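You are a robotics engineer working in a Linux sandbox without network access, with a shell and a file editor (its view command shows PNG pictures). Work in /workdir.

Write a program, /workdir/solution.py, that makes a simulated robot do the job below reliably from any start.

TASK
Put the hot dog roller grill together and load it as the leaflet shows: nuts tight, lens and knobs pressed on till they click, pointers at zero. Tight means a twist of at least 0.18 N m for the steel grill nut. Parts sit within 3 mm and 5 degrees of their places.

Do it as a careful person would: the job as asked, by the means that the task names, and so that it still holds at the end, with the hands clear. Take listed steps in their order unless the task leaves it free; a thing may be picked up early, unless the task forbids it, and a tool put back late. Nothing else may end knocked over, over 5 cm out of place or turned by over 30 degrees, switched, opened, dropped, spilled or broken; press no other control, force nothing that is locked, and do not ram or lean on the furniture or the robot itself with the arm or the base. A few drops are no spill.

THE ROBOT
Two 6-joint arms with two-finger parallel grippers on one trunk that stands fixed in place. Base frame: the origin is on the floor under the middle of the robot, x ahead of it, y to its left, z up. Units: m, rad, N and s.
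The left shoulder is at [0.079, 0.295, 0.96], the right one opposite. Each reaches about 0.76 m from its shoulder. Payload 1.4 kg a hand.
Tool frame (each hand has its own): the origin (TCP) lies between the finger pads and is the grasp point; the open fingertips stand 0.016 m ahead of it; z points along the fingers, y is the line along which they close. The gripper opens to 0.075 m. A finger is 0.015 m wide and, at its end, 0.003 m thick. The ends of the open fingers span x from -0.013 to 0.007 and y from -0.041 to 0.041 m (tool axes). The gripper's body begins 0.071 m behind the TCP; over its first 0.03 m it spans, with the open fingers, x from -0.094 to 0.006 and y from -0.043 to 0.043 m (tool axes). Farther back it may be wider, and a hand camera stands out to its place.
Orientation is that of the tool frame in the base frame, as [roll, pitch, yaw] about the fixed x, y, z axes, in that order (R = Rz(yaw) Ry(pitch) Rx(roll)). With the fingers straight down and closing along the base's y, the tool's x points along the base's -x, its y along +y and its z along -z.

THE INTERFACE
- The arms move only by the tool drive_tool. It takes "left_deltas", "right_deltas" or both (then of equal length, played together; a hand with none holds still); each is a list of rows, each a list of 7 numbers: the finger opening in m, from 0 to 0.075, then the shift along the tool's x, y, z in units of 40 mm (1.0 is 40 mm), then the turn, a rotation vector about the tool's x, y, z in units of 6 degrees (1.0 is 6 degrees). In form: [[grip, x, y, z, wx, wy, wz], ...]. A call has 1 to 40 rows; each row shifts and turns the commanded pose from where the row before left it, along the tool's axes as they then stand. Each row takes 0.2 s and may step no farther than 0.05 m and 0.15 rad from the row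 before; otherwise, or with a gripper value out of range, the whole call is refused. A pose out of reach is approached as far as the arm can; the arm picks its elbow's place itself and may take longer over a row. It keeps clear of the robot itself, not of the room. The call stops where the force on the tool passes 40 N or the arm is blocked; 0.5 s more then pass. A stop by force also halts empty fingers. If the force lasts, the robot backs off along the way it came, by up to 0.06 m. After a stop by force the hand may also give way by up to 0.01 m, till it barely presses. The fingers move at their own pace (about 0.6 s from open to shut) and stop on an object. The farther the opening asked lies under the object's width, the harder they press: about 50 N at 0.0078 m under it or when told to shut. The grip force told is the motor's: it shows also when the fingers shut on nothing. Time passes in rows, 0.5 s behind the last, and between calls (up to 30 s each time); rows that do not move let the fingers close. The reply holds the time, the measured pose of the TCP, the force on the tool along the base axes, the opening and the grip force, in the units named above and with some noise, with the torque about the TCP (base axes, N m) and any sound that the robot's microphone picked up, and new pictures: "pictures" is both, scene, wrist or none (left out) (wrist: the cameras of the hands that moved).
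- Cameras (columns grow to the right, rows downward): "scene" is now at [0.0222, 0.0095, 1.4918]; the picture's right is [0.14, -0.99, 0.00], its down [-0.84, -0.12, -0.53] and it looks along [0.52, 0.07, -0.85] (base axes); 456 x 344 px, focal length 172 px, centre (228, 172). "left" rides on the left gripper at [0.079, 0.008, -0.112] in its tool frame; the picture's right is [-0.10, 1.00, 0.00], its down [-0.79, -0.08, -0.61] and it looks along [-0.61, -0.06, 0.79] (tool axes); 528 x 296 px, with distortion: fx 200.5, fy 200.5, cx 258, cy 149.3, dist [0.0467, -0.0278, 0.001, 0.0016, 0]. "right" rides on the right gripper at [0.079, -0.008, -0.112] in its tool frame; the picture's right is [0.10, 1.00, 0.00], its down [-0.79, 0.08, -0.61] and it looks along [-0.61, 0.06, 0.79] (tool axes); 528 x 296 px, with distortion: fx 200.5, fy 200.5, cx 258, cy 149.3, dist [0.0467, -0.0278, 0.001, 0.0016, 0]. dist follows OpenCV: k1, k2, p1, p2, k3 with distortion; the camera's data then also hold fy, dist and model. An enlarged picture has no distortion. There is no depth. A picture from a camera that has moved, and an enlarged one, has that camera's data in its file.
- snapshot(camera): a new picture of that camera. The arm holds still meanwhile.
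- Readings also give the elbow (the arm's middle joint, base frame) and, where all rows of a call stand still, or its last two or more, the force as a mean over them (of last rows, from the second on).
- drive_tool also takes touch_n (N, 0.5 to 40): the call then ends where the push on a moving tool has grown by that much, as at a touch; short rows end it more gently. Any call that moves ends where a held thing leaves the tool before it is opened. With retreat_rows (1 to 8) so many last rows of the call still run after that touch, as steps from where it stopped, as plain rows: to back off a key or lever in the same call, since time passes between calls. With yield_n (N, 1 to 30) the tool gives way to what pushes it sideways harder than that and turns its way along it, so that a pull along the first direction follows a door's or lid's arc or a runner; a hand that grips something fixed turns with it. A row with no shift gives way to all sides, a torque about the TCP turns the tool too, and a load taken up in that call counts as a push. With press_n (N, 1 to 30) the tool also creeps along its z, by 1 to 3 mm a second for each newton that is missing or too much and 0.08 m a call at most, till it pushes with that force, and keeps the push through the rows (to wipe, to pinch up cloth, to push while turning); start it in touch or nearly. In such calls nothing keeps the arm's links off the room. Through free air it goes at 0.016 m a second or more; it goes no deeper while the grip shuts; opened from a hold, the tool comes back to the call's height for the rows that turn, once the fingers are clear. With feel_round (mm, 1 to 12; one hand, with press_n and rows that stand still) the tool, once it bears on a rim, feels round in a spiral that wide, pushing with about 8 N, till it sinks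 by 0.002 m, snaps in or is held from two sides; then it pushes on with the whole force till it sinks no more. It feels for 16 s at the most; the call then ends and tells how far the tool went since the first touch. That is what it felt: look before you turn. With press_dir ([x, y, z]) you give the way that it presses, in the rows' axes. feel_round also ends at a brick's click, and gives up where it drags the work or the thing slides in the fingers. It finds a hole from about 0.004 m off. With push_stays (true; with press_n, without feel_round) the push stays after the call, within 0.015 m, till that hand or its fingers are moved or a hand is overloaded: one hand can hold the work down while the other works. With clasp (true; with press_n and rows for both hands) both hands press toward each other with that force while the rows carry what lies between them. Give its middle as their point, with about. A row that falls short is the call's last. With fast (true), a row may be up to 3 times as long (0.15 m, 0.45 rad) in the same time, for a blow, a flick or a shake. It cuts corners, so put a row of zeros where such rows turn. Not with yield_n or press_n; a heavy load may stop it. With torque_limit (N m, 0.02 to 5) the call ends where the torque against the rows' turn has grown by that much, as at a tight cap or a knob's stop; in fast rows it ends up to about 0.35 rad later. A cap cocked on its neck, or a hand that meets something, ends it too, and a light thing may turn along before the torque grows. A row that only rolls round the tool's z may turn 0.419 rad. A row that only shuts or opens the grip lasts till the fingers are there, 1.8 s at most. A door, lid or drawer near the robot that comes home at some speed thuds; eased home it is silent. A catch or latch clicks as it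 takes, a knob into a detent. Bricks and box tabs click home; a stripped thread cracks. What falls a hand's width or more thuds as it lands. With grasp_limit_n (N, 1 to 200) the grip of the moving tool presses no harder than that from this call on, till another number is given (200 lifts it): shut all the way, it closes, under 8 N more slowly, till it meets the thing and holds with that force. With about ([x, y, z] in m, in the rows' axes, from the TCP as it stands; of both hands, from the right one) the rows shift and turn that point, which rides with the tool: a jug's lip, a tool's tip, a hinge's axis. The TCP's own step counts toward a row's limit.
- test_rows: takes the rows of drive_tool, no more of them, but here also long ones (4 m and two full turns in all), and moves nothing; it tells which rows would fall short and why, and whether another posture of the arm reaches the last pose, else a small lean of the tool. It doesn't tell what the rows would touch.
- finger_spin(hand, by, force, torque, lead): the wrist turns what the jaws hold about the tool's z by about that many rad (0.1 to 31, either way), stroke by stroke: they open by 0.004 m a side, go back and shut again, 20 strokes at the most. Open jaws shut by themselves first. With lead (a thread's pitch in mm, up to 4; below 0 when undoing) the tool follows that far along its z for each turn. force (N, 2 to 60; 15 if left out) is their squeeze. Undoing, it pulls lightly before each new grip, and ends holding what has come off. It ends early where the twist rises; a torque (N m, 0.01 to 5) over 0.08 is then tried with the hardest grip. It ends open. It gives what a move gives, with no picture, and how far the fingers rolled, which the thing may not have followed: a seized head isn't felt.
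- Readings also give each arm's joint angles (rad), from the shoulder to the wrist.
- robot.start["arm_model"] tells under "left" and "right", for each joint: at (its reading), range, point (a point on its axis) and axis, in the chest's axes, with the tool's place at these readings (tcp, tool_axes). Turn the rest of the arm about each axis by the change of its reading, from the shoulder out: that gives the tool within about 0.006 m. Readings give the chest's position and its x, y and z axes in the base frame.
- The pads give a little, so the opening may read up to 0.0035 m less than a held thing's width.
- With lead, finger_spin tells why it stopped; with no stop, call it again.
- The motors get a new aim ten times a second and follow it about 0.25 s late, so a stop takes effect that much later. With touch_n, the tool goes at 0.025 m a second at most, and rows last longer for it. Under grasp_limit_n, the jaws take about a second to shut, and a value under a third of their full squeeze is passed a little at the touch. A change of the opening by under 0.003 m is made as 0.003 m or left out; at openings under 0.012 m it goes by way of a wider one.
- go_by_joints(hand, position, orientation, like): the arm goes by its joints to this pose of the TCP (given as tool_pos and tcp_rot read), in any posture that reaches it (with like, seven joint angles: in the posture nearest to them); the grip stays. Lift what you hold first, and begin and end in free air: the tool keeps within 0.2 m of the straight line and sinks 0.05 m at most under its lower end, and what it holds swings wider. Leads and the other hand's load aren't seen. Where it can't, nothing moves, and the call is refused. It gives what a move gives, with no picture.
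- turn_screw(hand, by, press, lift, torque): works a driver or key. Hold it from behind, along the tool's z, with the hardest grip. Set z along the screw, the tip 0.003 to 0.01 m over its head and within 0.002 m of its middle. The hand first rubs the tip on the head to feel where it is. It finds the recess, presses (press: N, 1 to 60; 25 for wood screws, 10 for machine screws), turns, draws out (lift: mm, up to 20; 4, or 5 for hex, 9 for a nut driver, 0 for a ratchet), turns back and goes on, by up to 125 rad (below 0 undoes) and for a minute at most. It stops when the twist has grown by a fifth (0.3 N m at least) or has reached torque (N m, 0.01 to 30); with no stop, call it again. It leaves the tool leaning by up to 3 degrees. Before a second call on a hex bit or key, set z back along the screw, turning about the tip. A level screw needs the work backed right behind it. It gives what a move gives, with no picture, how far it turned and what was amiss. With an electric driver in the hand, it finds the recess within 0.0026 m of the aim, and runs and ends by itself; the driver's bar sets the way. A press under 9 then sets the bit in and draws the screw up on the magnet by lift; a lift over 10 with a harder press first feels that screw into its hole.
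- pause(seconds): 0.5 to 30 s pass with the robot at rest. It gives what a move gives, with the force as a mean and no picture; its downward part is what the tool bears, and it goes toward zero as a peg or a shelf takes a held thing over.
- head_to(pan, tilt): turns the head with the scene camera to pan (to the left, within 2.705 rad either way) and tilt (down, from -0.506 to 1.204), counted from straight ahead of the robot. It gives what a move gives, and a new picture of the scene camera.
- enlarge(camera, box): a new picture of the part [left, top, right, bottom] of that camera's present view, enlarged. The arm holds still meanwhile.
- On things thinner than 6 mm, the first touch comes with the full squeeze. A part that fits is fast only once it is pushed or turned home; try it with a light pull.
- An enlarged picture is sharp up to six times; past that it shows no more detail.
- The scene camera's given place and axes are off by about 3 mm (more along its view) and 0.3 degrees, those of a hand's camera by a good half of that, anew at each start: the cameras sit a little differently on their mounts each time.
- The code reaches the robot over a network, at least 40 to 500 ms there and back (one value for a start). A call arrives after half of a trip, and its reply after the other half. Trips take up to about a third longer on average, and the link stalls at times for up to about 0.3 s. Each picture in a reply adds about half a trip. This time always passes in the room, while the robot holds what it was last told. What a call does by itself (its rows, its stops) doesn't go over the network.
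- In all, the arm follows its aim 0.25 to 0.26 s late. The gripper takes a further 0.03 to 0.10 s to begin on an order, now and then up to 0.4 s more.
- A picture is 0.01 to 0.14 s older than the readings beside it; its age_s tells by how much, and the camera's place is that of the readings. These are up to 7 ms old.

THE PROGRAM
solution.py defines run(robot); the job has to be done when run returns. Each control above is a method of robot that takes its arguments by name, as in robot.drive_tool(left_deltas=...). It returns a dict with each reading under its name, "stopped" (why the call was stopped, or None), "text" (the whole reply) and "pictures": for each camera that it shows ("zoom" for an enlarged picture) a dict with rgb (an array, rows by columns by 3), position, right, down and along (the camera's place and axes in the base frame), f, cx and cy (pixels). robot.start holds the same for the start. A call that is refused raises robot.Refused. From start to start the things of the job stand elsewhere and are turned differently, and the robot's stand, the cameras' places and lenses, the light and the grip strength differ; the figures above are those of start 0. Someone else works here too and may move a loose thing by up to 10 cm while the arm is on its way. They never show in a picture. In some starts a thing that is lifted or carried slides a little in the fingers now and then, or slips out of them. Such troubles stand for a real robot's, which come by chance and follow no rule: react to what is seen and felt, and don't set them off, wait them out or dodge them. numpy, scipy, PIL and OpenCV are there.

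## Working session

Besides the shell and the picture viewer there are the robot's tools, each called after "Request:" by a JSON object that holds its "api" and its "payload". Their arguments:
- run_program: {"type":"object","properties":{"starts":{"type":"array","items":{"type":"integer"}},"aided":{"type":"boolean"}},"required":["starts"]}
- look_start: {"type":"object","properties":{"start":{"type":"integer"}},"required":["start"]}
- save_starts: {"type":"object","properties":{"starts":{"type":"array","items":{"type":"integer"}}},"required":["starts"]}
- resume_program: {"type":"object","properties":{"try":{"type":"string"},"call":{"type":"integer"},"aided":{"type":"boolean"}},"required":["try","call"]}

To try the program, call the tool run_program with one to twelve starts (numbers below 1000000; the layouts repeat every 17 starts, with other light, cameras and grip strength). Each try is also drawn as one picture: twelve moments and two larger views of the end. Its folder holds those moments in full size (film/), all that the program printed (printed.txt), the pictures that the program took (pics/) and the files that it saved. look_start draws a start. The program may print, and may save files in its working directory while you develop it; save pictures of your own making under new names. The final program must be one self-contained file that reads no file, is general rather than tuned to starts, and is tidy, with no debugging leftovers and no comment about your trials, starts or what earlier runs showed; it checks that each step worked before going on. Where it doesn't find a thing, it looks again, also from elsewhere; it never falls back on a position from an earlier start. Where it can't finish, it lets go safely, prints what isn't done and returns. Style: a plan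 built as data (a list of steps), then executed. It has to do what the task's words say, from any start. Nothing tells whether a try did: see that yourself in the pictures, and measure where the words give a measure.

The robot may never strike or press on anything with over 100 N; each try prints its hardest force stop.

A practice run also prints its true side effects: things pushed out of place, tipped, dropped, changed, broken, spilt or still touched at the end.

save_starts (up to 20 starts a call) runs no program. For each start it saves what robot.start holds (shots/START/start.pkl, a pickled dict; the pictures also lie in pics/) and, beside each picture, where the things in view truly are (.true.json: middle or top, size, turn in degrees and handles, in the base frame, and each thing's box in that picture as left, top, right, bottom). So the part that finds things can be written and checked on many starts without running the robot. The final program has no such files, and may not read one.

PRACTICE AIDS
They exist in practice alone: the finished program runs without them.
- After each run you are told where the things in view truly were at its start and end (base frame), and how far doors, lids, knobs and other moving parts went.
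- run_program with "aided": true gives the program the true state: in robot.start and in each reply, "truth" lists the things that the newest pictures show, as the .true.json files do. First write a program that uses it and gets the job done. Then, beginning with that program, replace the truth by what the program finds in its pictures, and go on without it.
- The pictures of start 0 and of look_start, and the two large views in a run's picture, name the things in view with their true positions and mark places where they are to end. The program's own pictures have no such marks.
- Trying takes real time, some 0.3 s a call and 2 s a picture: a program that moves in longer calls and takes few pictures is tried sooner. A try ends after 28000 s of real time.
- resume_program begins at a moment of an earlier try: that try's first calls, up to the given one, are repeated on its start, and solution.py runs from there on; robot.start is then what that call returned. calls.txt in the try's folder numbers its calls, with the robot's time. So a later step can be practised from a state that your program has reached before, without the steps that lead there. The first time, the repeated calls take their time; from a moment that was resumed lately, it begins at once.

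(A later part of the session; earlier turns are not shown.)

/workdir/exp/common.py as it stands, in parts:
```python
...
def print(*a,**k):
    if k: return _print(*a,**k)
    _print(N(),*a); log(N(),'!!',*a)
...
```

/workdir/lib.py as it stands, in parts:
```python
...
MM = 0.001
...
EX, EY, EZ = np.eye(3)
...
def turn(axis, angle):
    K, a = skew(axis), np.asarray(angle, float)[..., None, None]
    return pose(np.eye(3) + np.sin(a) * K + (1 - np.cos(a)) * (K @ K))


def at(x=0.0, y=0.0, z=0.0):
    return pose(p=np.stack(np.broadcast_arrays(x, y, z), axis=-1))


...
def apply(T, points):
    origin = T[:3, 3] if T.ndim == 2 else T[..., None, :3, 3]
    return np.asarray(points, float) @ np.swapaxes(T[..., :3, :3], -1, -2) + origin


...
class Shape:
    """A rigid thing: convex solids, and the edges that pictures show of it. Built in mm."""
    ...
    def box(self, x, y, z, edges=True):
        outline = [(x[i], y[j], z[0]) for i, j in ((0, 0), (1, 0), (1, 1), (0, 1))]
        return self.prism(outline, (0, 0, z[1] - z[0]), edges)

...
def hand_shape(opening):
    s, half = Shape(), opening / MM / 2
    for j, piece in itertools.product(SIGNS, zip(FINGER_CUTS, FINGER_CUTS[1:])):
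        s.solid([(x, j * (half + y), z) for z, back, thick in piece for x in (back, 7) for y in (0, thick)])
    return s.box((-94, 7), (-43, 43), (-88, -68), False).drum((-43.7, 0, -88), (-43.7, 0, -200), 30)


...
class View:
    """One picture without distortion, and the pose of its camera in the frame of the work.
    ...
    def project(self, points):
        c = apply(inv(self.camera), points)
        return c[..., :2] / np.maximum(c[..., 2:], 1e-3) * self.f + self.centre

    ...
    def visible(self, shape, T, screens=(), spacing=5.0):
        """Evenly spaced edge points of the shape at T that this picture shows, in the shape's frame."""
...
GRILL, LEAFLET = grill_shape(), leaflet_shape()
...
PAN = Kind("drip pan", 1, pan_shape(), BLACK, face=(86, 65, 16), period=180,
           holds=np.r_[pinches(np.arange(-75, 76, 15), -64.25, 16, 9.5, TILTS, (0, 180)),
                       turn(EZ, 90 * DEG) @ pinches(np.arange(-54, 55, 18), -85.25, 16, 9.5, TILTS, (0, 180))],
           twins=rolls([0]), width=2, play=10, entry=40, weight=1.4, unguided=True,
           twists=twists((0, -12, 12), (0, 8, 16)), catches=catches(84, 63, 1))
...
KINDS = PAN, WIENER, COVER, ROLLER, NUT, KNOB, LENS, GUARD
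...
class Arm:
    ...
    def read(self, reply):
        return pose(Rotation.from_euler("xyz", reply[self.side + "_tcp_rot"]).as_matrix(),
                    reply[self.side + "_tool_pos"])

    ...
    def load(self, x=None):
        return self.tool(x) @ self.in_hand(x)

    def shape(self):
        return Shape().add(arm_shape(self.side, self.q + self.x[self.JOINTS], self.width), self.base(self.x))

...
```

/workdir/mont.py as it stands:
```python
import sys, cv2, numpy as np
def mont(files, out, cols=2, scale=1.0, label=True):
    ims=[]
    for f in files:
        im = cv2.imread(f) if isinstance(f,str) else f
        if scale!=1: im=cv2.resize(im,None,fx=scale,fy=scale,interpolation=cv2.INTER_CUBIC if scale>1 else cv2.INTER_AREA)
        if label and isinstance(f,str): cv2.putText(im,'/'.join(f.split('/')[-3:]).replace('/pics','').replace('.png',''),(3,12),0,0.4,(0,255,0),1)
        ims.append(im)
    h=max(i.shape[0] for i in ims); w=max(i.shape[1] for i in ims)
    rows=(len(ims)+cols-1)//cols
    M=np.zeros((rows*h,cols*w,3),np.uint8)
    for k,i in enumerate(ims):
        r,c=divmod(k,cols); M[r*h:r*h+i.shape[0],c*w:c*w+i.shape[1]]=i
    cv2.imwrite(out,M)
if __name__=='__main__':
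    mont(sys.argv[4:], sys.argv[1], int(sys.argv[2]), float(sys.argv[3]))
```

```bash
cd /workdir && cat src/c_kit.py | sed -n 1,176p; python3 - <<'EOF'
import json
d=json.load(open('/workdir/shots/0/pics/000_scene.true.json')); print(d.keys())
for k,v in d.items():
    if k!='things': print(k,str(v)[:1500])
print(d['things'][:3])
EOF
ls runs/019_start17 | grep -E "^o_00(6|7)"
```

```text
# ---------------------------------------------------------------- the kit (mm; x away from the user, y to the left)

BED_X, DECK_Z, WALL_Z, AXLE_Z = 26.5, 45, 85, 76
SLOT_XS = BED_X + 30 * np.arange(-2, 3)
STUD_Y, STUD_Z, PIN_X = 112, 111, 55
SHAFT_X, SHAFT_Y, SHAFT_Z, LAMP_Z = -87.5, 55, 57, 54
BRACKET_X, BRACKET_Z = -59.5, 75
COVER_HEIGHT = 12


def grill_shape():
    s = Shape()
    r = 4
    x, y, heights = 107.5 - r, 132 - r, (6 + r, DECK_Z - r)
    s.solid([(i * (x + a * r), j * (y + b * r), z + k * c * r)
             for i in SIGNS for j in SIGNS for z, k in zip(heights, (-1, 1))
             for a, b, c in ((1, 0, 0), (0, 1, 0), (0, 0, 1), (.7, .7, 0), (.7, 0, .7), (0, .7, .7))])
    for i, z in itertools.product(SIGNS, heights):
        s.outline((i * x, -y, z), (i * x, y, z), r).outline((-x, i * y, z), (x, i * y, z), r)
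    for i, j in itertools.product(SIGNS, SIGNS):
        s.outline((i * x, j * y, heights[0]), (i * x, j * y, heights[1]), r)
    lamp = (SHAFT_X, 0, DECK_Z), (SHAFT_X, 0, LAMP_Z)
    s.rod(*lamp, 5).ring(lamp[0], 5).ring(lamp[1], 5)
    for j in SIGNS:
        a, b = BED_X + j * 67, BED_X + j * 71
        s.box((a, b), (-85, 85), (DECK_Z, 50), False)
        s.line((a, -85, 50), (b, -85, 50), (b, 85, 50), (a, 85, 50), (a, -85, 50))
        a, b = BED_X - 76, BED_X + 76
        s.box((a, b), (j * 104.1, j * 132), (DECK_Z, WALL_Z - 0.3))
        s.box((a, b), (j * 90, j * 104.1), (DECK_Z, 72), False)
        s.line((a, j * 90, 72), (a, j * 90, DECK_Z), (b, j * 90, DECK_Z), (b, j * 90, 72))
        for k in range(-3, 3):
            p, q = max(BED_X + 30 * k + 4.6, a), min(BED_X + 30 * k + 25.4, b)
            tooth = [(p, 72), (p, 80), (p + 3, WALL_Z), (q - 3, WALL_Z), (q, 80), (q, 72)]
            face = [(u, j * 90, w) for u, w in tooth]
            s.prism(face, (0, j * 14, 0), False).line(*face, *[(q + 9.2, j * 90, 72)] * (k < 2))
            for u, w in tooth[2:4]:
                s.line((u, j * 90, w), (u, j * 104, w))
        for u, top in ((BED_X, STUD_Z), (BED_X - PIN_X, 95), (BED_X + PIN_X, 95)):
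            s.rod((u, j * STUD_Y, WALL_Z), (u, j * STUD_Y, top - 1), 3).ring((u, j * STUD_Y, top), 2)
        foot, neck, top = ((SHAFT_X, j * SHAFT_Y, z) for z in (DECK_Z, SHAFT_Z - 1, SHAFT_Z))
        s.rod(foot, neck, 4).ring(neck, 4).ring(top, 3)
        s.box((BRACKET_X - 6.7, BRACKET_X + 6.7), (j * 80.2, j * 95.8), (DECK_Z, BRACKET_Z - 0.2))
        s.line(*[(BRACKET_X + u, j * v, BRACKET_Z - 0.2) for u, v in ((-2.7, 80), (-2.7, 91), (2.7, 91), (2.7, 80))])
    return s


def pan_shape():
    s = Shape().box((-85, 85), (-64, 64), (0, 2), False)
    for j in SIGNS:
        s.box((-84, 84), (j * 63.5, j * 65), (1, 16), False).box((j * 84.5, j * 86), (-63, 63), (1, 16), False)
        for inward, z in ((0, 0.7), (0, 16), (1.5, 2.2)):
            s.line((-81, j * (65 - inward), z), (81, j * (65 - inward), z))
            s.line((j * (86 - inward), -60, z), (j * (86 - inward), 60, z))
    return s


def roller_shape():
    s = Shape().rod((-87.3, 0, 0), (87.3, 0, 0), 10.9)
    for j in SIGNS:
        s.rod((j * 88.3, 0, 0), (j * 102, 0, 0), 3.95)
        for x, radius in ((87.3, 10.9), (88.3, 9.9), (102, 3.95), (103, 2.95)):
            s.ring((j * x, 0, 0), radius, EX)
    return s


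def cover_shape():
    s = Shape().box((-76, 76), (-20, 20), (0, COVER_HEIGHT))
    for x in (-PIN_X, 0, PIN_X):
        s.ring((x, 0, COVER_HEIGHT), 3.5)
    return s


def nut_shape():
    s = Shape().outline((0, 0, 6.2), (0, 0, 16.8), 14.6).drum((0, 0, 6.2), (0, 0, 18), 14.3, 14)
    s.rod((0, 0, 0), (0, 0, 6.2), 8.3)
    for z, radius in ((0, 8.3), (6.2, 14.6), (18, 14), (18, 3.25)):
        s.ring((0, 0, z), radius)
    return s


def lens_shape():
    s = Shape().rod((0, 0, 0), (0, 0, 9), 10.8).ring((0, 0, 0), 10.8).ball((0, 0, 9), 10.8, EZ)
    return s.drum((0, 0, 9), (0, 0, 15), 10.3, 8.5).drum((0, 0, 15), (0, 0, 19), 8.5, 3)


def knob_shape():
    s = Shape().rod((0, 0, 0.7), (0, 0, 10.5), 14.6).rod((0, 0, 10.5), (0, 0, 19.7), 14.15)
    s.drum((0, 0, 19.7), (0, 0, 21.7), 14.15, 12.2)
    for z, radius in ((0.7, 14.6), (19.7, 14.15), (21.7, 12.2)):
        s.ring((0, 0, z), radius)
    return s.line(*[(x, y, 22.1) for x, y in ((2, 1.4), (12.1, 1.4), (12.1, -1.4), (2, -1.4), (2, 1.4))])


def guard_shape():
    return Shape().box((-90, 90), (-2, 2), (0, 66)).box((-90, 90), (-2.9, 2.9), (66, 76))


def wiener_shape():
    s = Shape().rod((-65, 0, 0), (65, 0, 0), 9.9)
    for j in SIGNS:
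        s.ball((j * 65, 0, 0), 9.9, j * EX).drum((j * 65, 0, 0), (j * 73, 0, 0), 9.5, 5)
    return s


def leaflet_shape():
    """The leaflet on its plinth, and the wall behind it."""
    s = Shape().line((0, -210, 76), (0, 210, 76), (153, 210, 335), (153, -210, 335), (0, -210, 76))
    s.prism([(0, -210, 76), (153, -210, 335), (190, -210, 335), (190, -210, 76)], (0, 420, 0), False)
    return s.box((0, 190), (-189, 189), (0, 76), False).box((190, 240), (-900, 900), (0, 600), False)


def neighbours_shape():
    """The room left to whatever stands beside the work, in the leaflet's frame."""
    return Shape().box((-370, 190), (520, 900), (0, 110), False).box((-370, 190), (-900, -510), (0, 170), False)


def rack_shape():
    """The piece of the rack under one roller, in the roller's frame."""
    s = Shape().box((-89, 89), (-25, 25), (-20, -14), False)
    for j in SIGNS:
        s.box((j * 89, j * 104), (-25, 25), (-20, 1), False)
    return s


def tray_shape():
    """The piece of the tray under one wiener, in the wiener's frame."""
    return Shape().box((-85, 85), (-25, 25), (-16, -10), False)


def holder_shape():
    return Shape().box((-56, 56), (-19, 19), (-4, 18), False)


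# ---------------------------------------------------------------- the hand (mm, in the tool frame)

TIP_Z = 16
FINGER_CUTS = [(TIP_Z, -6.5, 3.0), (5, -15, 4.6), (-5, -23, 6.2), (-20, -37, 11), (-40, -58, 19), (-56, -94, 23),
               (-72, -94, 25)]  # height, back edge, thickness


def hand_shape(opening):
    s, half = Shape(), opening / MM / 2
    for j, piece in itertools.product(SIGNS, zip(FINGER_CUTS, FINGER_CUTS[1:])):
        s.solid([(x, j * (half + y), z) for z, back, thick in piece for x in (back, 7) for y in (0, thick)])
    return s.box((-94, 7), (-43, 43), (-88, -68), False).drum((-43.7, 0, -88), (-43.7, 0, -200), 30)


def finger_outlines(opening):
    """The outlines of the fingers as the hand's camera sees them."""
    s, half = Shape(), opening / MM / 2
    outer = [(7, 17.3, -35), (7, 10.85, -20), (7, 5.9, -5), (7, 4.5, 5), (7, 2.5, TIP_Z)]
    inner = [(7, 0, TIP_Z), (-4.6, 0, TIP_Z), (-11.8, 0, 8), (-18.4, 0, 0), (-24.6, 0, -10), (-35.1, 0, -25)]
    for j in SIGNS:
        s.line(*[(x, j * (half + y), z) for x, y, z in outer + inner])
    return s


def finger_points(opening):
    """Points all over the lower part of the fingers."""
    heights, backs, thicks = np.array(FINGER_CUTS[::-1], float).T
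    z, u, v, j = grid((16, 13, 10, 7, 3, -1, -6, -12, -19, -27, -36), np.linspace(0, 1, 5), (0, 1), SIGNS)
    x = 7 + u * (np.interp(z, heights, backs) - 7)
    return np.c_[x, j * (opening / MM / 2 + v * np.interp(z, heights, thicks)), z] * MM


def body_points(opening):
    """Points on the rest of the hand: the roots of the fingers, the body, the camera and the wrist."""
    root = opening / MM / 2 + 22
    parts = [grid(np.linspace(-70, 7, 6), np.linspace(-root, root, 5), [-48]),
             grid(np.linspace(-94, 7, 7), np.linspace(-1, 1, 7) * max(45, root), (-66, -100)),
             grid((20, 40, 60), (-15, 15), [-105]), grid((70, 94), (-22, 0, 22), (-99, -128)),
             grid((-78, -44, -10), (-34, 0, 34), (-130, -165, -200))]
    return np.concatenate([np.c_[tuple(p)] for p in parts]) * MM


dict_keys(['time_s', 'things'])
time_s 0.0
[{'name': 'roller grill', 'centre': [0.57, 0.015, 0.795], 'size': [0.264, 0.215, 0.111], 'yaw': -90.0, 'tilt': 0, 'foot_top_z': [0.74, 0.851], 'box': [213, 133, 269, 179]}, {'name': 'black drip pan', 'centre': [0.71, -0.352, 0.748], 'size': [0.172, 0.13, 0.016], 'yaw': -79.0, 'tilt': 0, 'foot_top_z': [0.74, 0.756], 'box': [291, 136, 329, 157]}, {'name': 'grill roller', 'centre': [0.462, 0.427, 0.76], 'size': [0.206, 0.022, 0.022], 'yaw': 2.0, 'tilt': 11, 'foot_top_z': [0.747, 0.773], 'box': [152, 160, 163, 184]}]
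o_0072_grill.jpg
o_0073_check0.jpg
o_0073_check1.jpg
o_0076_fingers.jpg
o_0077_grill.jpg
o_0078_grill.jpg
```

```bash
cd /workdir && cd runs/019_start17 && sed -n '/#5[5-9] \|#6[0-9] \|#7[0-3] /p' trace.txt | cut -c1-190 | head -40; ls | grep -E "^o_00[5-7]"; python3 ../../mont.py ../../v/a.png 2 0.95 o_0073_check0.jpg o_0073_check1.jpg
```

```text
#55   mv r way [2 1 -9] miss [-1.0 -1.7 -5.0 -0.2 0.4 0.1] lead [1 1 -3] F [-0.5 0.0 -1.7] M [-0.05 0.08 -0.04] w 2.2
#56   mv r way [-1 -2 -5] miss [-0.5 -1.4 0.7 -0.1 0.2 0.1] lead [1 -1 -6] F [3.0 0.7 -2.2] M [-0.08 0.14 0.00] w 2.2
#57 SEE r pan ok share 0.78 n 345 off [-0.1 -0.0 0.0 0.0 0.1 0.0] sd [0.11 0.16 0.11 0.06 0.07 0.09] tool [-0.0 -0.0 0.0 -0.0 0.0 -0.0] 0.5s
#57 SEE r grill ok share 0.73 n 313 off [-1.4 1.3 0.5 0.0 0.1 0.1] sd [0.13 0.11 0.11 0.06 0.06 0.05] tool [1.0 -1.1 -0.6 -0.0 -0.1 -0.1] 0.1s
#58 OVER share 0.69 n 745 off [0.2 0.0 -0.2 0.0 -0.2 0.0]
#58 SEE r pan ok share 0.56 n 127 off [0.3 0.7 0.3 0.2 -0.2 -0.0] sd [0.46 0.18 0.51 0.33 0.21 0.22] tool [0.0 -0.0 0.0 0.0 -0.0 -0.0] 0.3s
#59   mv r way [-2 -1 -1] miss [-0.3 -0.9 1.9 -0.2 0.0 -0.1] lead [1 -1 -6] F [-0.4 -0.7 -2.2] M [-0.02 0.11 0.01] w 2.2
#60   mv r way [-0 -1 2] miss [0.3 -0.5 1.8 -0.2 -0.1 -0.2] lead [1 -1 -5] F [-1.1 0.3 -1.7] M [-0.02 0.10 -0.03] w 2.2
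#61   mv r way [0 -0 -8] miss [-0.6 -0.7 -0.2 -0.2 0.0 -0.3] lead [1 -1 -5] F [0.3 0.2 -0.7] M [-0.03 0.12 -0.03] w 2.2 push [0.0 0.0 0.0]
#62   mv r way [-1 -1 -7] miss [-0.1 -0.5 1.7 -0.2 -0.1 -0.2] lead [1 -1 -5] F [0.1 0.4 -1.1] M [-0.02 0.11 0.02] w 2.2 push [-0.0 -0.0 -0.0]
#63   mv r way [-0 -1 -7] miss [-0.2 -0.3 0.7 -0.2 -0.1 -0.3] lead [1 -1 -5] F [-2.0 -0.5 -1.8] M [-0.03 0.13 -0.04] w 2.2 push [-0.0 -0.0 -0.0]
#64   mv r way [-0 -0 -7] miss [-0.7 -0.3 -0.9 -0.3 0.1 -0.3] lead [1 -1 -5] F [0.1 -0.1 -1.3] M [-0.04 0.10 -0.01] w 2.2 push [-0.0 -0.0 -0.0]
#65   mv r way [-1 -0 -7] miss [-0.2 -0.2 0.0 -0.3 0.0 -0.3] lead [1 -1 -5] F [-1.6 -1.0 -1.8] M [-0.03 0.05 -0.04] w 2.2 push [-0.0 -0.0 -0.0]
#66   mv r way [-0 -0 -4] miss [-0.6 -0.1 0.2 -0.3 0.1 -0.2] lead [1 -1 -5] F [2.1 1.2 -2.1] M [0.00 0.12 0.00] w 2.2 push [-0.0 -0.0 -0.0]
#67   mv r way [-1 -0 0] miss [-0.6 -0.2 1.9 -0.3 0.2 -0.4] lead [1 -1 -5] F [2.1 0.6 0.3] M [-0.17 0.06 0.02] w 2.2 push [-0.0 -0.0 -1.2]
#68   mv r way [-1 -0 2] miss [-0.6 0.3 3.0 -0.1 0.2 -0.3] lead [1 -1 -5] F [0.1 -0.1 1.5] M [-0.23 0.06 0.01] w 2.2 push [-0.0 -0.0 -2.4]
#68 << lower True [27.0 0.0 42.2] yaw -89.7
#70  jaws r 22.0 -> 22.1 f 0 moved [4.3 1.0 1.8 0.0 -0.9 0.0] F [0.5 -0.2 0.3]
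#71   mv r way [-1 -0 35] miss [1.6 0.8 3.9 0.2 -0.6 0.3] lead [0 0 0] F [-2.2 0.1 0.1] M [-0.03 -0.02 -0.02] w 22.1
#72 SEE r grill ok share 0.65 n 641 off [-1.6 0.8 -0.0 -0.1 0.1 0.1] sd [0.09 0.09 0.08 0.05 0.04 0.03] tool [1.4 -0.7 -0.1 0.1 -0.1 -0.1] 0.8s
#73 OVER share 0.73 n 725 off [0.5 0.2 -0.5 0.1 -0.1 0.1]
#73 << check drip pan share 0.67 n 286 off [-0.6 1.6 0.5 -0.7 0.3 -0.0] sd [0.11 0.17 0.13 0.12 0.11 0.10]
#73 == STEP roller 1 t 146 cpu 35
o_0051_pan.jpg
o_0053_grill.jpg
o_0053_pan.jpg
o_0057_grill.jpg
o_0057_pan.jpg
o_0058_pan.jpg
o_0072_grill.jpg
o_0073_check0.jpg
o_0073_check1.jpg
o_0076_fingers.jpg
o_0077_grill.jpg
o_0078_grill.jpg
```

View /workdir/v/a.png

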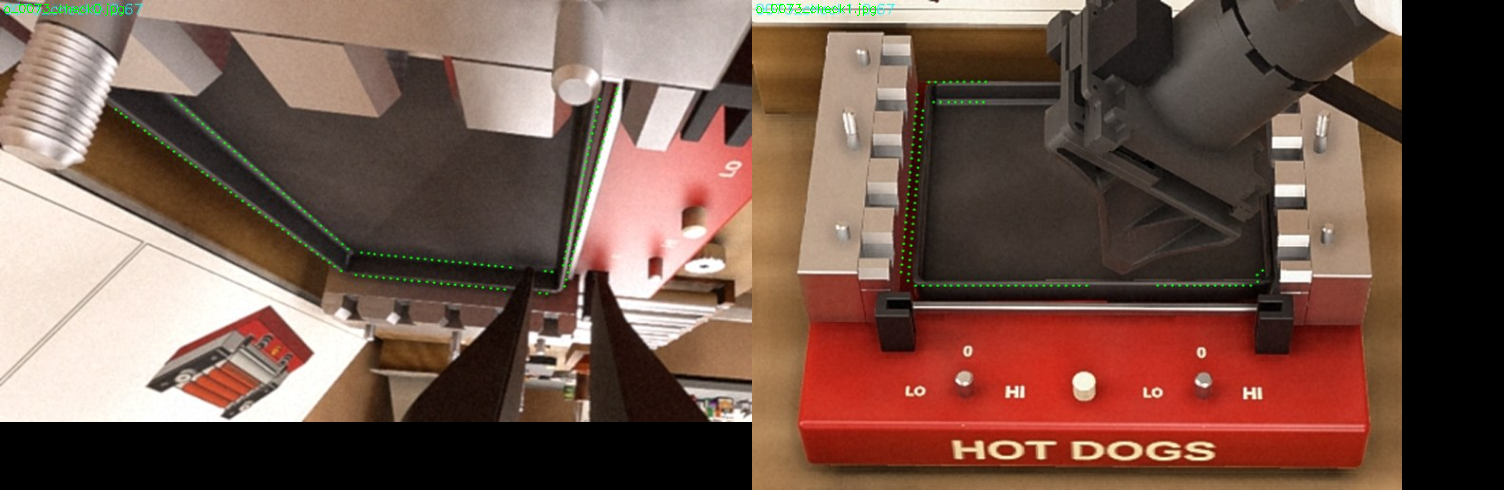

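```bash
cd /workdir/runs/019_start17 && python3 - <<'EOF'
import cv2,numpy as np
a=cv2.imread('o_0058_pan.jpg'); b=cv2.imread('o_0057_pan.jpg'); c=cv2.imread('o_0073_check1.jpg')
print(a.shape,b.shape)
g=lambda x:(255*(x/255.)**0.6).astype(np.uint8)
A=cv2.resize(g(a[20:340,100:400]),None,fx=2.2,fy=2.2,interpolation=cv2.INTER_CUBIC); C=cv2.resize(g(c[20:340,100:400]),None,fx=2.2,fy=2.2,interpolation=cv2.INTER_CUBIC)
top=np.hstack([A,C]); B=np.zeros((444,top.shape[1],3),np.uint8); B[:b.shape[0],:b.shape[1]]=g(b)
cv2.imwrite('/workdir/v/a.png',np.vstack([top,B]))
EOF
cat /workdir/src/d_vision.py
```

```text
(516, 684, 3) (444, 792, 3)
# ---------------------------------------------------------------- fitting shapes to pictures

def camera_pose(picture):
    axes = np.array([picture["right"], picture["down"], picture["along"]], float).T
    return pose(Rotation.from_matrix(axes).as_matrix(), picture["position"])


class View:
    """One picture without distortion, and the pose of its camera in the frame of the work.

    Screens are (shape, pose, margin) of whatever may hide things.
    """

    def __init__(self, picture, camera=None):
        self.camera = camera_pose(picture) if camera is None else camera
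        self.f = picture["f"]
        self.centre = np.array([picture["cx"], picture["cy"]]) - 0.5
        self.rgb = np.ascontiguousarray(picture["rgb"][..., :3])
        if picture.get("dist") is not None:
            K = np.array([[self.f, 0, self.centre[0]], [0, self.f, self.centre[1]], [0, 0, 1]])
            size = self.rgb.shape[1::-1]
            maps = cv2.initUndistortRectifyMap(K, np.array(picture["dist"], float), None, K, size, cv2.CV_32FC1)
            self.rgb = cv2.remap(self.rgb, *maps, cv2.INTER_LINEAR, borderMode=cv2.BORDER_REPLICATE)
        self.size = np.array(self.rgb.shape[1::-1])
        mix = np.array([[0.33, 0.5, 0.17], [0.6, -0.6, 0], [0.35, 0.35, -0.7]], np.float32)
        tone = 255 * (self.rgb.astype(np.float32) / 255) ** 0.8
        self.image = cv2.GaussianBlur(tone @ mix.T, (0, 0), 0.8)
        self.maps, self.screens = {}, []

    def project(self, points):
        c = apply(inv(self.camera), points)
        return c[..., :2] / np.maximum(c[..., 2:], 1e-3) * self.f + self.centre

    def rays(self, pixels):
        d = (np.asarray(pixels, float) - self.centre) / self.f
        return np.concatenate([d, np.ones_like(d[..., :1])], axis=-1) @ self.camera[:3, :3].T

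    def at_height(self, pixels, z):
        d = self.rays(pixels)
        return self.camera[:3, 3] + d * ((z - self.camera[2, 3]) / d[..., 2:])

    def holds(self, pixels, margin=3):
        return np.all((pixels >= margin) & (pixels <= self.size - 1 - margin), axis=-1)

    def hidden(self, points, screens=()):
        """Which points lie behind the given screens or the view's own."""
        hidden = np.zeros(len(points), bool)
        for shape, T, margin in [*screens, *self.screens]:
            hidden[~hidden] = shape.hides(apply(inv(T), self.camera[:3, 3]), apply(inv(T), points[~hidden]), margin)
        return hidden

    def sample(self, image, pixels):
        flat = pixels.reshape(len(pixels), -1, 2).astype(np.float32)
        out = cv2.remap(image, flat[..., 0], flat[..., 1], cv2.INTER_LINEAR, borderMode=cv2.BORDER_REPLICATE)
        return out.reshape(pixels.shape[:-1] + image.shape[2:])

    def edge_maps(self, reach):
        """For each of 12 directions, how clear an edge across it lies near each pixel (0 to 1)."""
        if None not in self.maps:
            gx, gy = (cv2.Sobel(self.image, cv2.CV_32F, i, 1 - i) / 8 for i in (1, 0))
            xx, xy, yy = (cv2.GaussianBlur((a * b).sum(axis=2), (0, 0), 1.0)
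                          for a, b in ((gx, gx), (gx, gy), (gy, gy)))
            strength = np.sqrt(np.hypot(xx - yy, 2 * xy))
            angle = 0.5 * np.arctan2(2 * xy, xx - yy)
            crest = strength / (cv2.dilate(strength, np.ones((5, 5), np.uint8)) + 0.3)
            clear = crest ** 2 * strength ** 2 / (strength ** 2 + 6.0)
            self.maps[None] = [clear * np.cos(angle - k * np.pi / 12) ** 16 for k in range(12)]
        if reach not in self.maps:
            disc = cv2.getStructuringElement(cv2.MORPH_ELLIPSE, (2 * reach + 1,) * 2)
            self.maps[reach] = np.array([cv2.GaussianBlur(cv2.dilate(m, disc), (0, 0), 0.5 + 0.6 * reach)
                                         for m in self.maps[None]])
        return self.maps[reach]

    def normals(self, points, steps):
        pixels = self.project(points)
        along = self.project(points + steps) - pixels
        return pixels, unit(along[..., ::-1] * (1, -1)), norm(along)

    def visible(self, shape, T, screens=(), spacing=5.0):
        """Evenly spaced edge points of the shape at T that this picture shows, in the shape's frame."""
        eye = apply(inv(T), self.camera[:3, 3])
        points, steps = shape.edges(eye)
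        pixels, _, length = self.normals(apply(T, points), steps @ T[:3, :3].T)
        ahead = apply(inv(self.camera) @ T, points)[:, 2] > 0.02
        run = np.cumsum(length * (self.holds(pixels) & ahead)) // spacing
        keep = np.flatnonzero(np.diff(run, prepend=0) > 0)
        keep = keep[~shape.hides(eye, points[keep], -0.15 * MM)]
        keep = keep[~self.hidden(apply(T, points[keep]), screens)]
        return points[keep], steps[keep]

    def nearest_edges(self, pixels, normals, reach):
        """Along each normal: how far off the likeliest edge lies, and how clear it is (0 to 1)."""
        n = int(np.ceil(reach)) + 2
        s = np.arange(-n, n + 1.0)
        tangents = normals[:, ::-1] * (1, -1)
        patch = self.sample(self.image, pixels[:, None, None] + s[:, None, None] * normals[:, None, None]
                            + np.array([-1.5, 0, 1.5])[:, None] * tangents[:, None, None])
        profile = patch.mean(axis=2)
        slope = norm(profile[:, 2:] - profile[:, :-2]) / 2
        askew = norm(patch[:, 2:-2, 2] - patch[:, 2:-2, 0]) / 3
        before, here, after = slope[:, :-2], slope[:, 1:-1], slope[:, 2:]
        clear = here ** 2 / (here ** 2 + 6.0) * (here >= before) * (here > after) * (askew < 0.6 * here)
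        place = s[2:-2] + 0.5 * (after - before) / np.maximum(2 * here - before - after, 1e-6) * (clear > 0)
        best = np.argmax(clear * here ** 0.3 * np.exp(-2 * (place / reach) ** 2), axis=1)
        rows = np.arange(len(pixels))
        return place[rows, best], clear[rows, best] * self.holds(pixels)


class Fit:
    """A pose found in pictures, its covariance, and the share of its edges that the pictures bear out."""

    def __init__(self, T, covariance, share, count):
        self.T, self.covariance, self.share, self.count = T, covariance, share, count


def rate_poses(shape, poses, views, screens=(), reach=2, spacing=8.0, like=None):
    """How well the edges of the shape meet the pictures' edges at each of many like poses."""
    total, count = np.zeros(len(poses)), 0
    for view in views:
        points, steps = view.visible(shape, poses[len(poses) // 2] if like is None else like, screens, spacing)
        if not len(points):
            continue
        maps = view.edge_maps(reach)
        for i in range(0, len(poses), 2000):
            turns = poses[i:i + 2000, :3, :3].transpose(0, 2, 1)
            pixels, normals, _ = view.normals(points @ turns + poses[i:i + 2000, None, :3, 3], steps @ turns)
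            k = np.rint(np.arctan2(normals[..., 1], normals[..., 0]) * 12 / np.pi).astype(int) % 12
            u, v = np.clip(np.rint(pixels), 0, view.size - 1).astype(int).transpose(2, 0, 1)
            total[i:i + 2000] += np.where(view.holds(pixels), maps[k, v, u], 0.2).sum(axis=1)
        count += len(points)
    return total / max(count, 1)


def refine(shape, T, views, prior, covariance, screens=(), reaches=(8, 6, 4, 3, 2.5, 2, 2), spacing=5.0):
    """Pull the shape's edges onto the pictures' edges, from T on, held near the prior pose."""
    weight_of_prior = np.linalg.inv(covariance)
    for i, reach in enumerate(reaches):
        if i % 3 == 0:
            seen = [view.visible(shape, T, screens, spacing) for view in views]
        rows, errors, clears = [np.zeros((0, 6))], [np.zeros(0)], [np.zeros(0)]
        for view, (points, steps) in zip(views, seen):
            if len(points):
                world = apply(T, points)
                pixels, normals, _ = view.normals(world, steps @ T[:3, :3].T)
                error, clear = view.nearest_edges(pixels, normals, reach)
                rows.append(pixel_rates(view, world, pixels, normals, T[:3, 3]))
                errors.append(error)
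                clears.append(clear)
        J, error, clear = np.concatenate(rows), np.concatenate(errors), np.concatenate(clears)
        away, d = offset(prior, T), np.zeros(6)
        for _ in range(4):
            left = error - J @ d
            w = clear / (1 + (left / (0.35 * reach)) ** 2) ** 2 / (0.6 * reach) ** 2
            information = J.T @ (J * w[:, None]) + weight_of_prior
            d = np.linalg.solve(information, J.T @ (w * error) - weight_of_prior @ away)
        T = nudged(T, d)
    share = np.mean(clear * np.exp(-(left / 1.2) ** 2)) if len(error) else 0.0
    return Fit(T, np.linalg.inv(information), share, len(error))


def pixel_rates(view, points, pixels, normals, centre):
    """How each pixel moves along its normal as the points are nudged about centre."""
    R = view.camera[:3, :3]
    depth = (points - view.camera[:3, 3]) @ R[:, 2]
    pull = np.c_[normals * view.f, -((pixels - view.centre) * normals).sum(axis=1)] / depth[:, None] @ R.T
    return np.c_[pull, np.cross(points - centre, pull)]


def locate(shape, prior, covariance, views, screens=(), enough=0.72, samples=2000):
    """Search the poses that the covariance allows around the prior, and refine the best of them."""
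    first = refine(shape, prior, views, prior, covariance, screens)
    if first.share >= enough or not first.count:
        return first
    random = np.random.default_rng(0)
    values, vectors = np.linalg.eigh(covariance)
    root = vectors * np.sqrt(np.maximum(values, 0))
    kept = np.zeros((1, 6))
    for scale, reach in ((1.0, 6), (0.4, 3), (0.15, 2)):
        z = np.r_[kept, kept[random.integers(len(kept), size=samples)] + scale * random.normal(size=(samples, 6))]
        poses = nudged(prior, z @ root.T)
        score = rate_poses(shape, poses, views, screens, reach, 14.0, prior) - 0.003 * (z ** 2).sum(axis=1)
        best = np.argsort(-score)[:20]
        kept = z[best]
    fits = [refine(shape, T, views, prior, covariance, screens) for T in poses[best[:3]]]
    whiten = np.linalg.inv(root)
    return max([first, *fits], key=lambda fit: fit.share - 0.003 * norm(whiten @ offset(prior, fit.T)) ** 2)


def zoom_box(wide, points, most):
    """The part of a wide view, of its own proportions, that shows the points; at most so many times enlarged."""
    points = points[apply(inv(wide.camera), points)[:, 2] > 0.02]
    pixels = np.clip(wide.project(points), 0, wide.size) if len(points) else np.array([(0, 0), wide.size])
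    low, high = pixels.min(axis=0), pixels.max(axis=0)
    size = wide.size * np.clip(((high - low) / wide.size).max(), 1 / most, 0.9)
    corner = np.clip((low + high - size) / 2, 0, wide.size - size)
    return [int(c) for c in (*corner, *(corner + size))]


def padded(points, margin):
    return (np.reshape(points, (-1, 1, 3)) + margin * np.r_[np.eye(3), -np.eye(3)]).reshape(-1, 3)


def stitch(views, frame, x, y):
    """One picture, from straight above at 1 mm a pixel, of the ranges x and y of a frame, out of views with one eye."""
    eye = apply(inv(frame), views[0].camera[:3, 3])
    rows, columns = np.arange(x[1], x[0], -MM), np.arange(y[1], y[0], -MM)
    points = apply(frame, np.c_[tuple(grid(rows, columns, [0]))]).reshape(len(rows), -1, 3)
    total, weight = np.zeros(points.shape, np.float32), np.full(points.shape[:2] + (1,), 1e-6, np.float32)
    for view in views:
        pixels = view.project(points)
        inside = np.minimum(pixels, view.size - 1 - pixels).min(axis=2, keepdims=True).clip(0, 60) ** 2
        total += inside * view.sample(view.rgb, pixels)
        weight += inside
    picture = dict(rgb=(total / weight).astype(np.uint8), f=eye[2] / MM,
                   cx=(y[1] - eye[1]) / MM + 0.5, cy=(x[1] - eye[0]) / MM + 0.5)
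    return View(picture, frame @ pose(np.array([-EY, -EX, -EZ]).T, eye))
```

View /workdir/v/a.png

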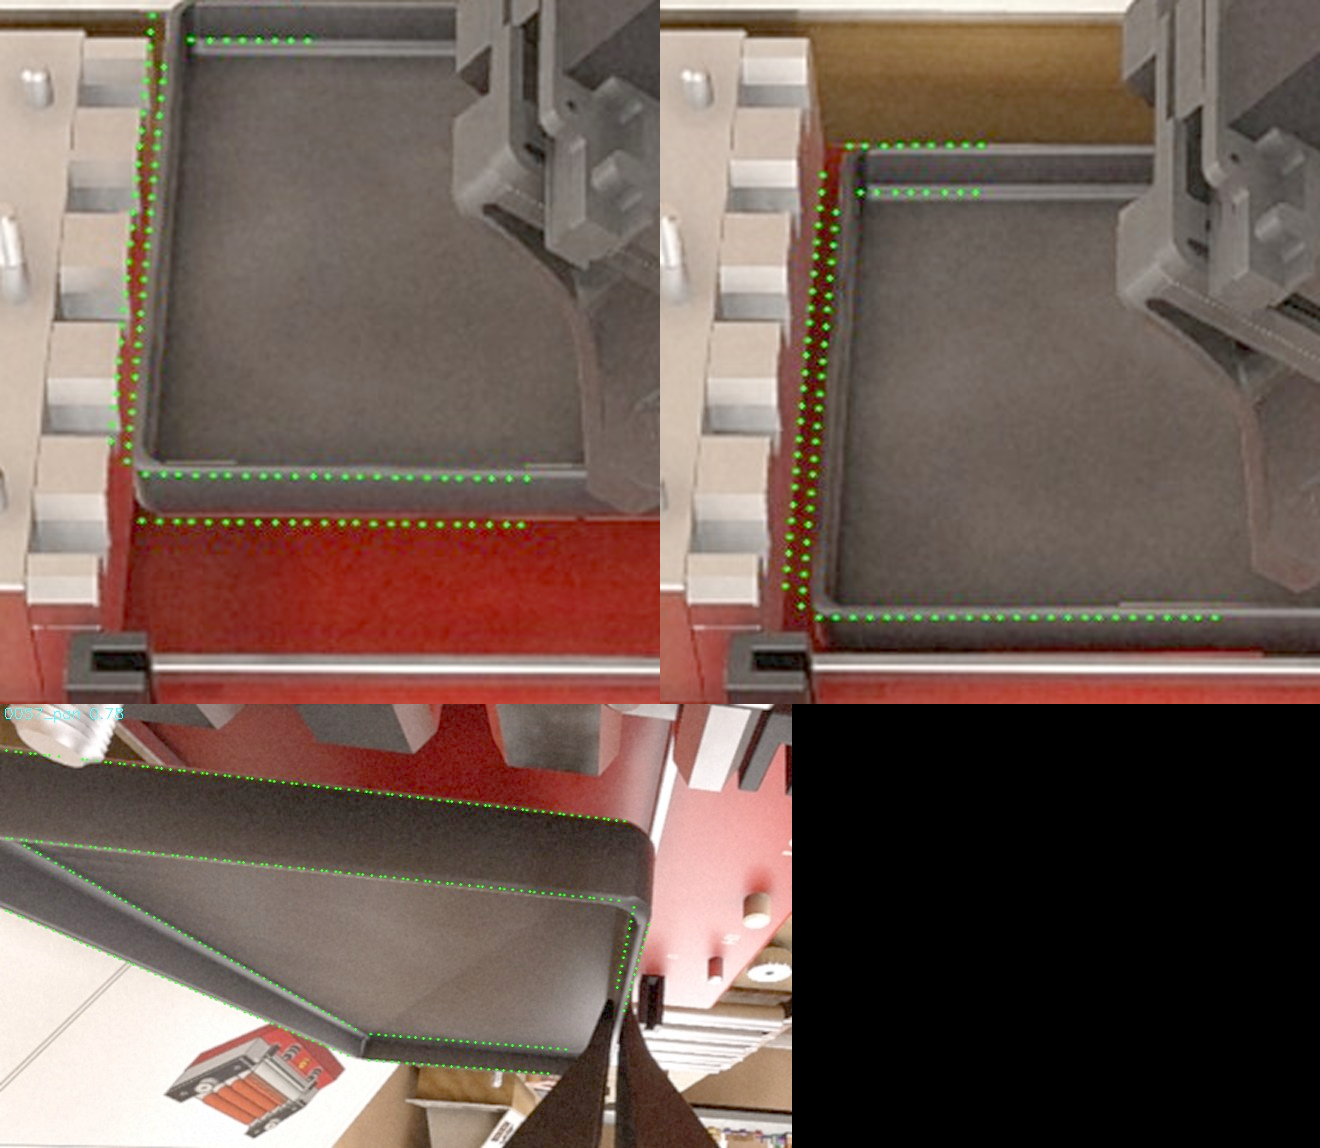

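```bash
cd /workdir && cat > chk.py <<'EOF'
"""helpers to look at saved check views"""
import sys,types,pickle,glob,numpy as np,cv2
S=types.ModuleType('sol'); sys.modules['sol']=S; exec(compile(open('/workdir/lib.py').read(),'lib.py','exec'),S.__dict__)
globals().update({k:v for k,v in S.__dict__.items() if not k.startswith('__')})
np.set_printoptions(precision=2,suppress=True,linewidth=200); U=np.array([1e3]*3+[57.3]*3); K={k.name:k for k in KINDS}
def load(path):
    name,prior,cov,vs,grill,things,tool,width=pickle.load(open(path,'rb')); views=[]
    for d,scr in vs:
        v=View(dict(rgb=d['rgb'],f=d['f'],cx=d['centre'][0]+.5,cy=d['centre'][1]+.5),d['camera'])
        for sd,T,m in scr: s=Shape(); s.__dict__.update(sd); v.screens.append((s,T,m))
        views.append(v)
    screens=[(hand_shape(width),tool,2*MM),(GRILL,grill,.5*MM)]+[(K[n].shape,T,.5*MM) for n,T in things]
    return types.SimpleNamespace(kind=K[name],prior=prior,cov=cov,views=views,grill=grill,screens=screens,tool=tool,width=width,things=things)
def draw(v,items,box=None,s=2.,gamma=.6,spacing=6):
    im=(255*(v.rgb[:,:,::-1]/255.)**gamma).astype(np.uint8); im=cv2.resize(im,None,fx=s,fy=s,interpolation=cv2.INTER_CUBIC)
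    for (shape,T,scr),col in zip(items,[(0,255,0),(255,255,0),(255,0,255)]):
        P=v.visible(shape,T,scr,spacing)[0]
        for u,w in (v.project(apply(T,P))+0.5)*s-0.5: cv2.circle(im,(int(round(u*4)),int(round(w*4))),3,col,-1,cv2.LINE_AA,2)
    if box is not None: im=im[int(max(box[1],0)*s):int(box[3]*s),int(max(box[0],0)*s):int(box[2]*s)]
    return im
def around(v,p,r): c=v.project(np.array(p)); return [c[0]-r,c[1]-r,c[0]+r,c[1]+r]
def sheet(ims,cols,path='/workdir/v/a.png'):
    h=max(i.shape[0] for i in ims); w=max(i.shape[1] for i in ims); rows=-(-len(ims)//cols); o=np.zeros((rows*h,cols*w,3),np.uint8)
    for n,i in enumerate(ims): o[n//cols*h:n//cols*h+i.shape[0],n%cols*w:n%cols*w+i.shape[1]]=i
    cv2.imwrite(path,o); print(o.shape)
EOF
python3 - <<'EOF'
from chk import *
ims=[]
for s,n in ((17,113),(24,114)):
    c=load(f'runs/019_start{s}/chk_{n:04d}.pkl'); v=c.views[1]
    T=c.grill@at(.0275,-.003,.045)@turn(EZ,np.pi/2)
    ims.append(draw(v,[(PAN.shape,T,[(GRILL,c.grill,0)]),(GRILL,c.grill,[(PAN.shape,T,0)])],(20,10,440,230),3.2))
sheet(ims,1)
EOF
```

```text
(1408, 1344, 3)
```

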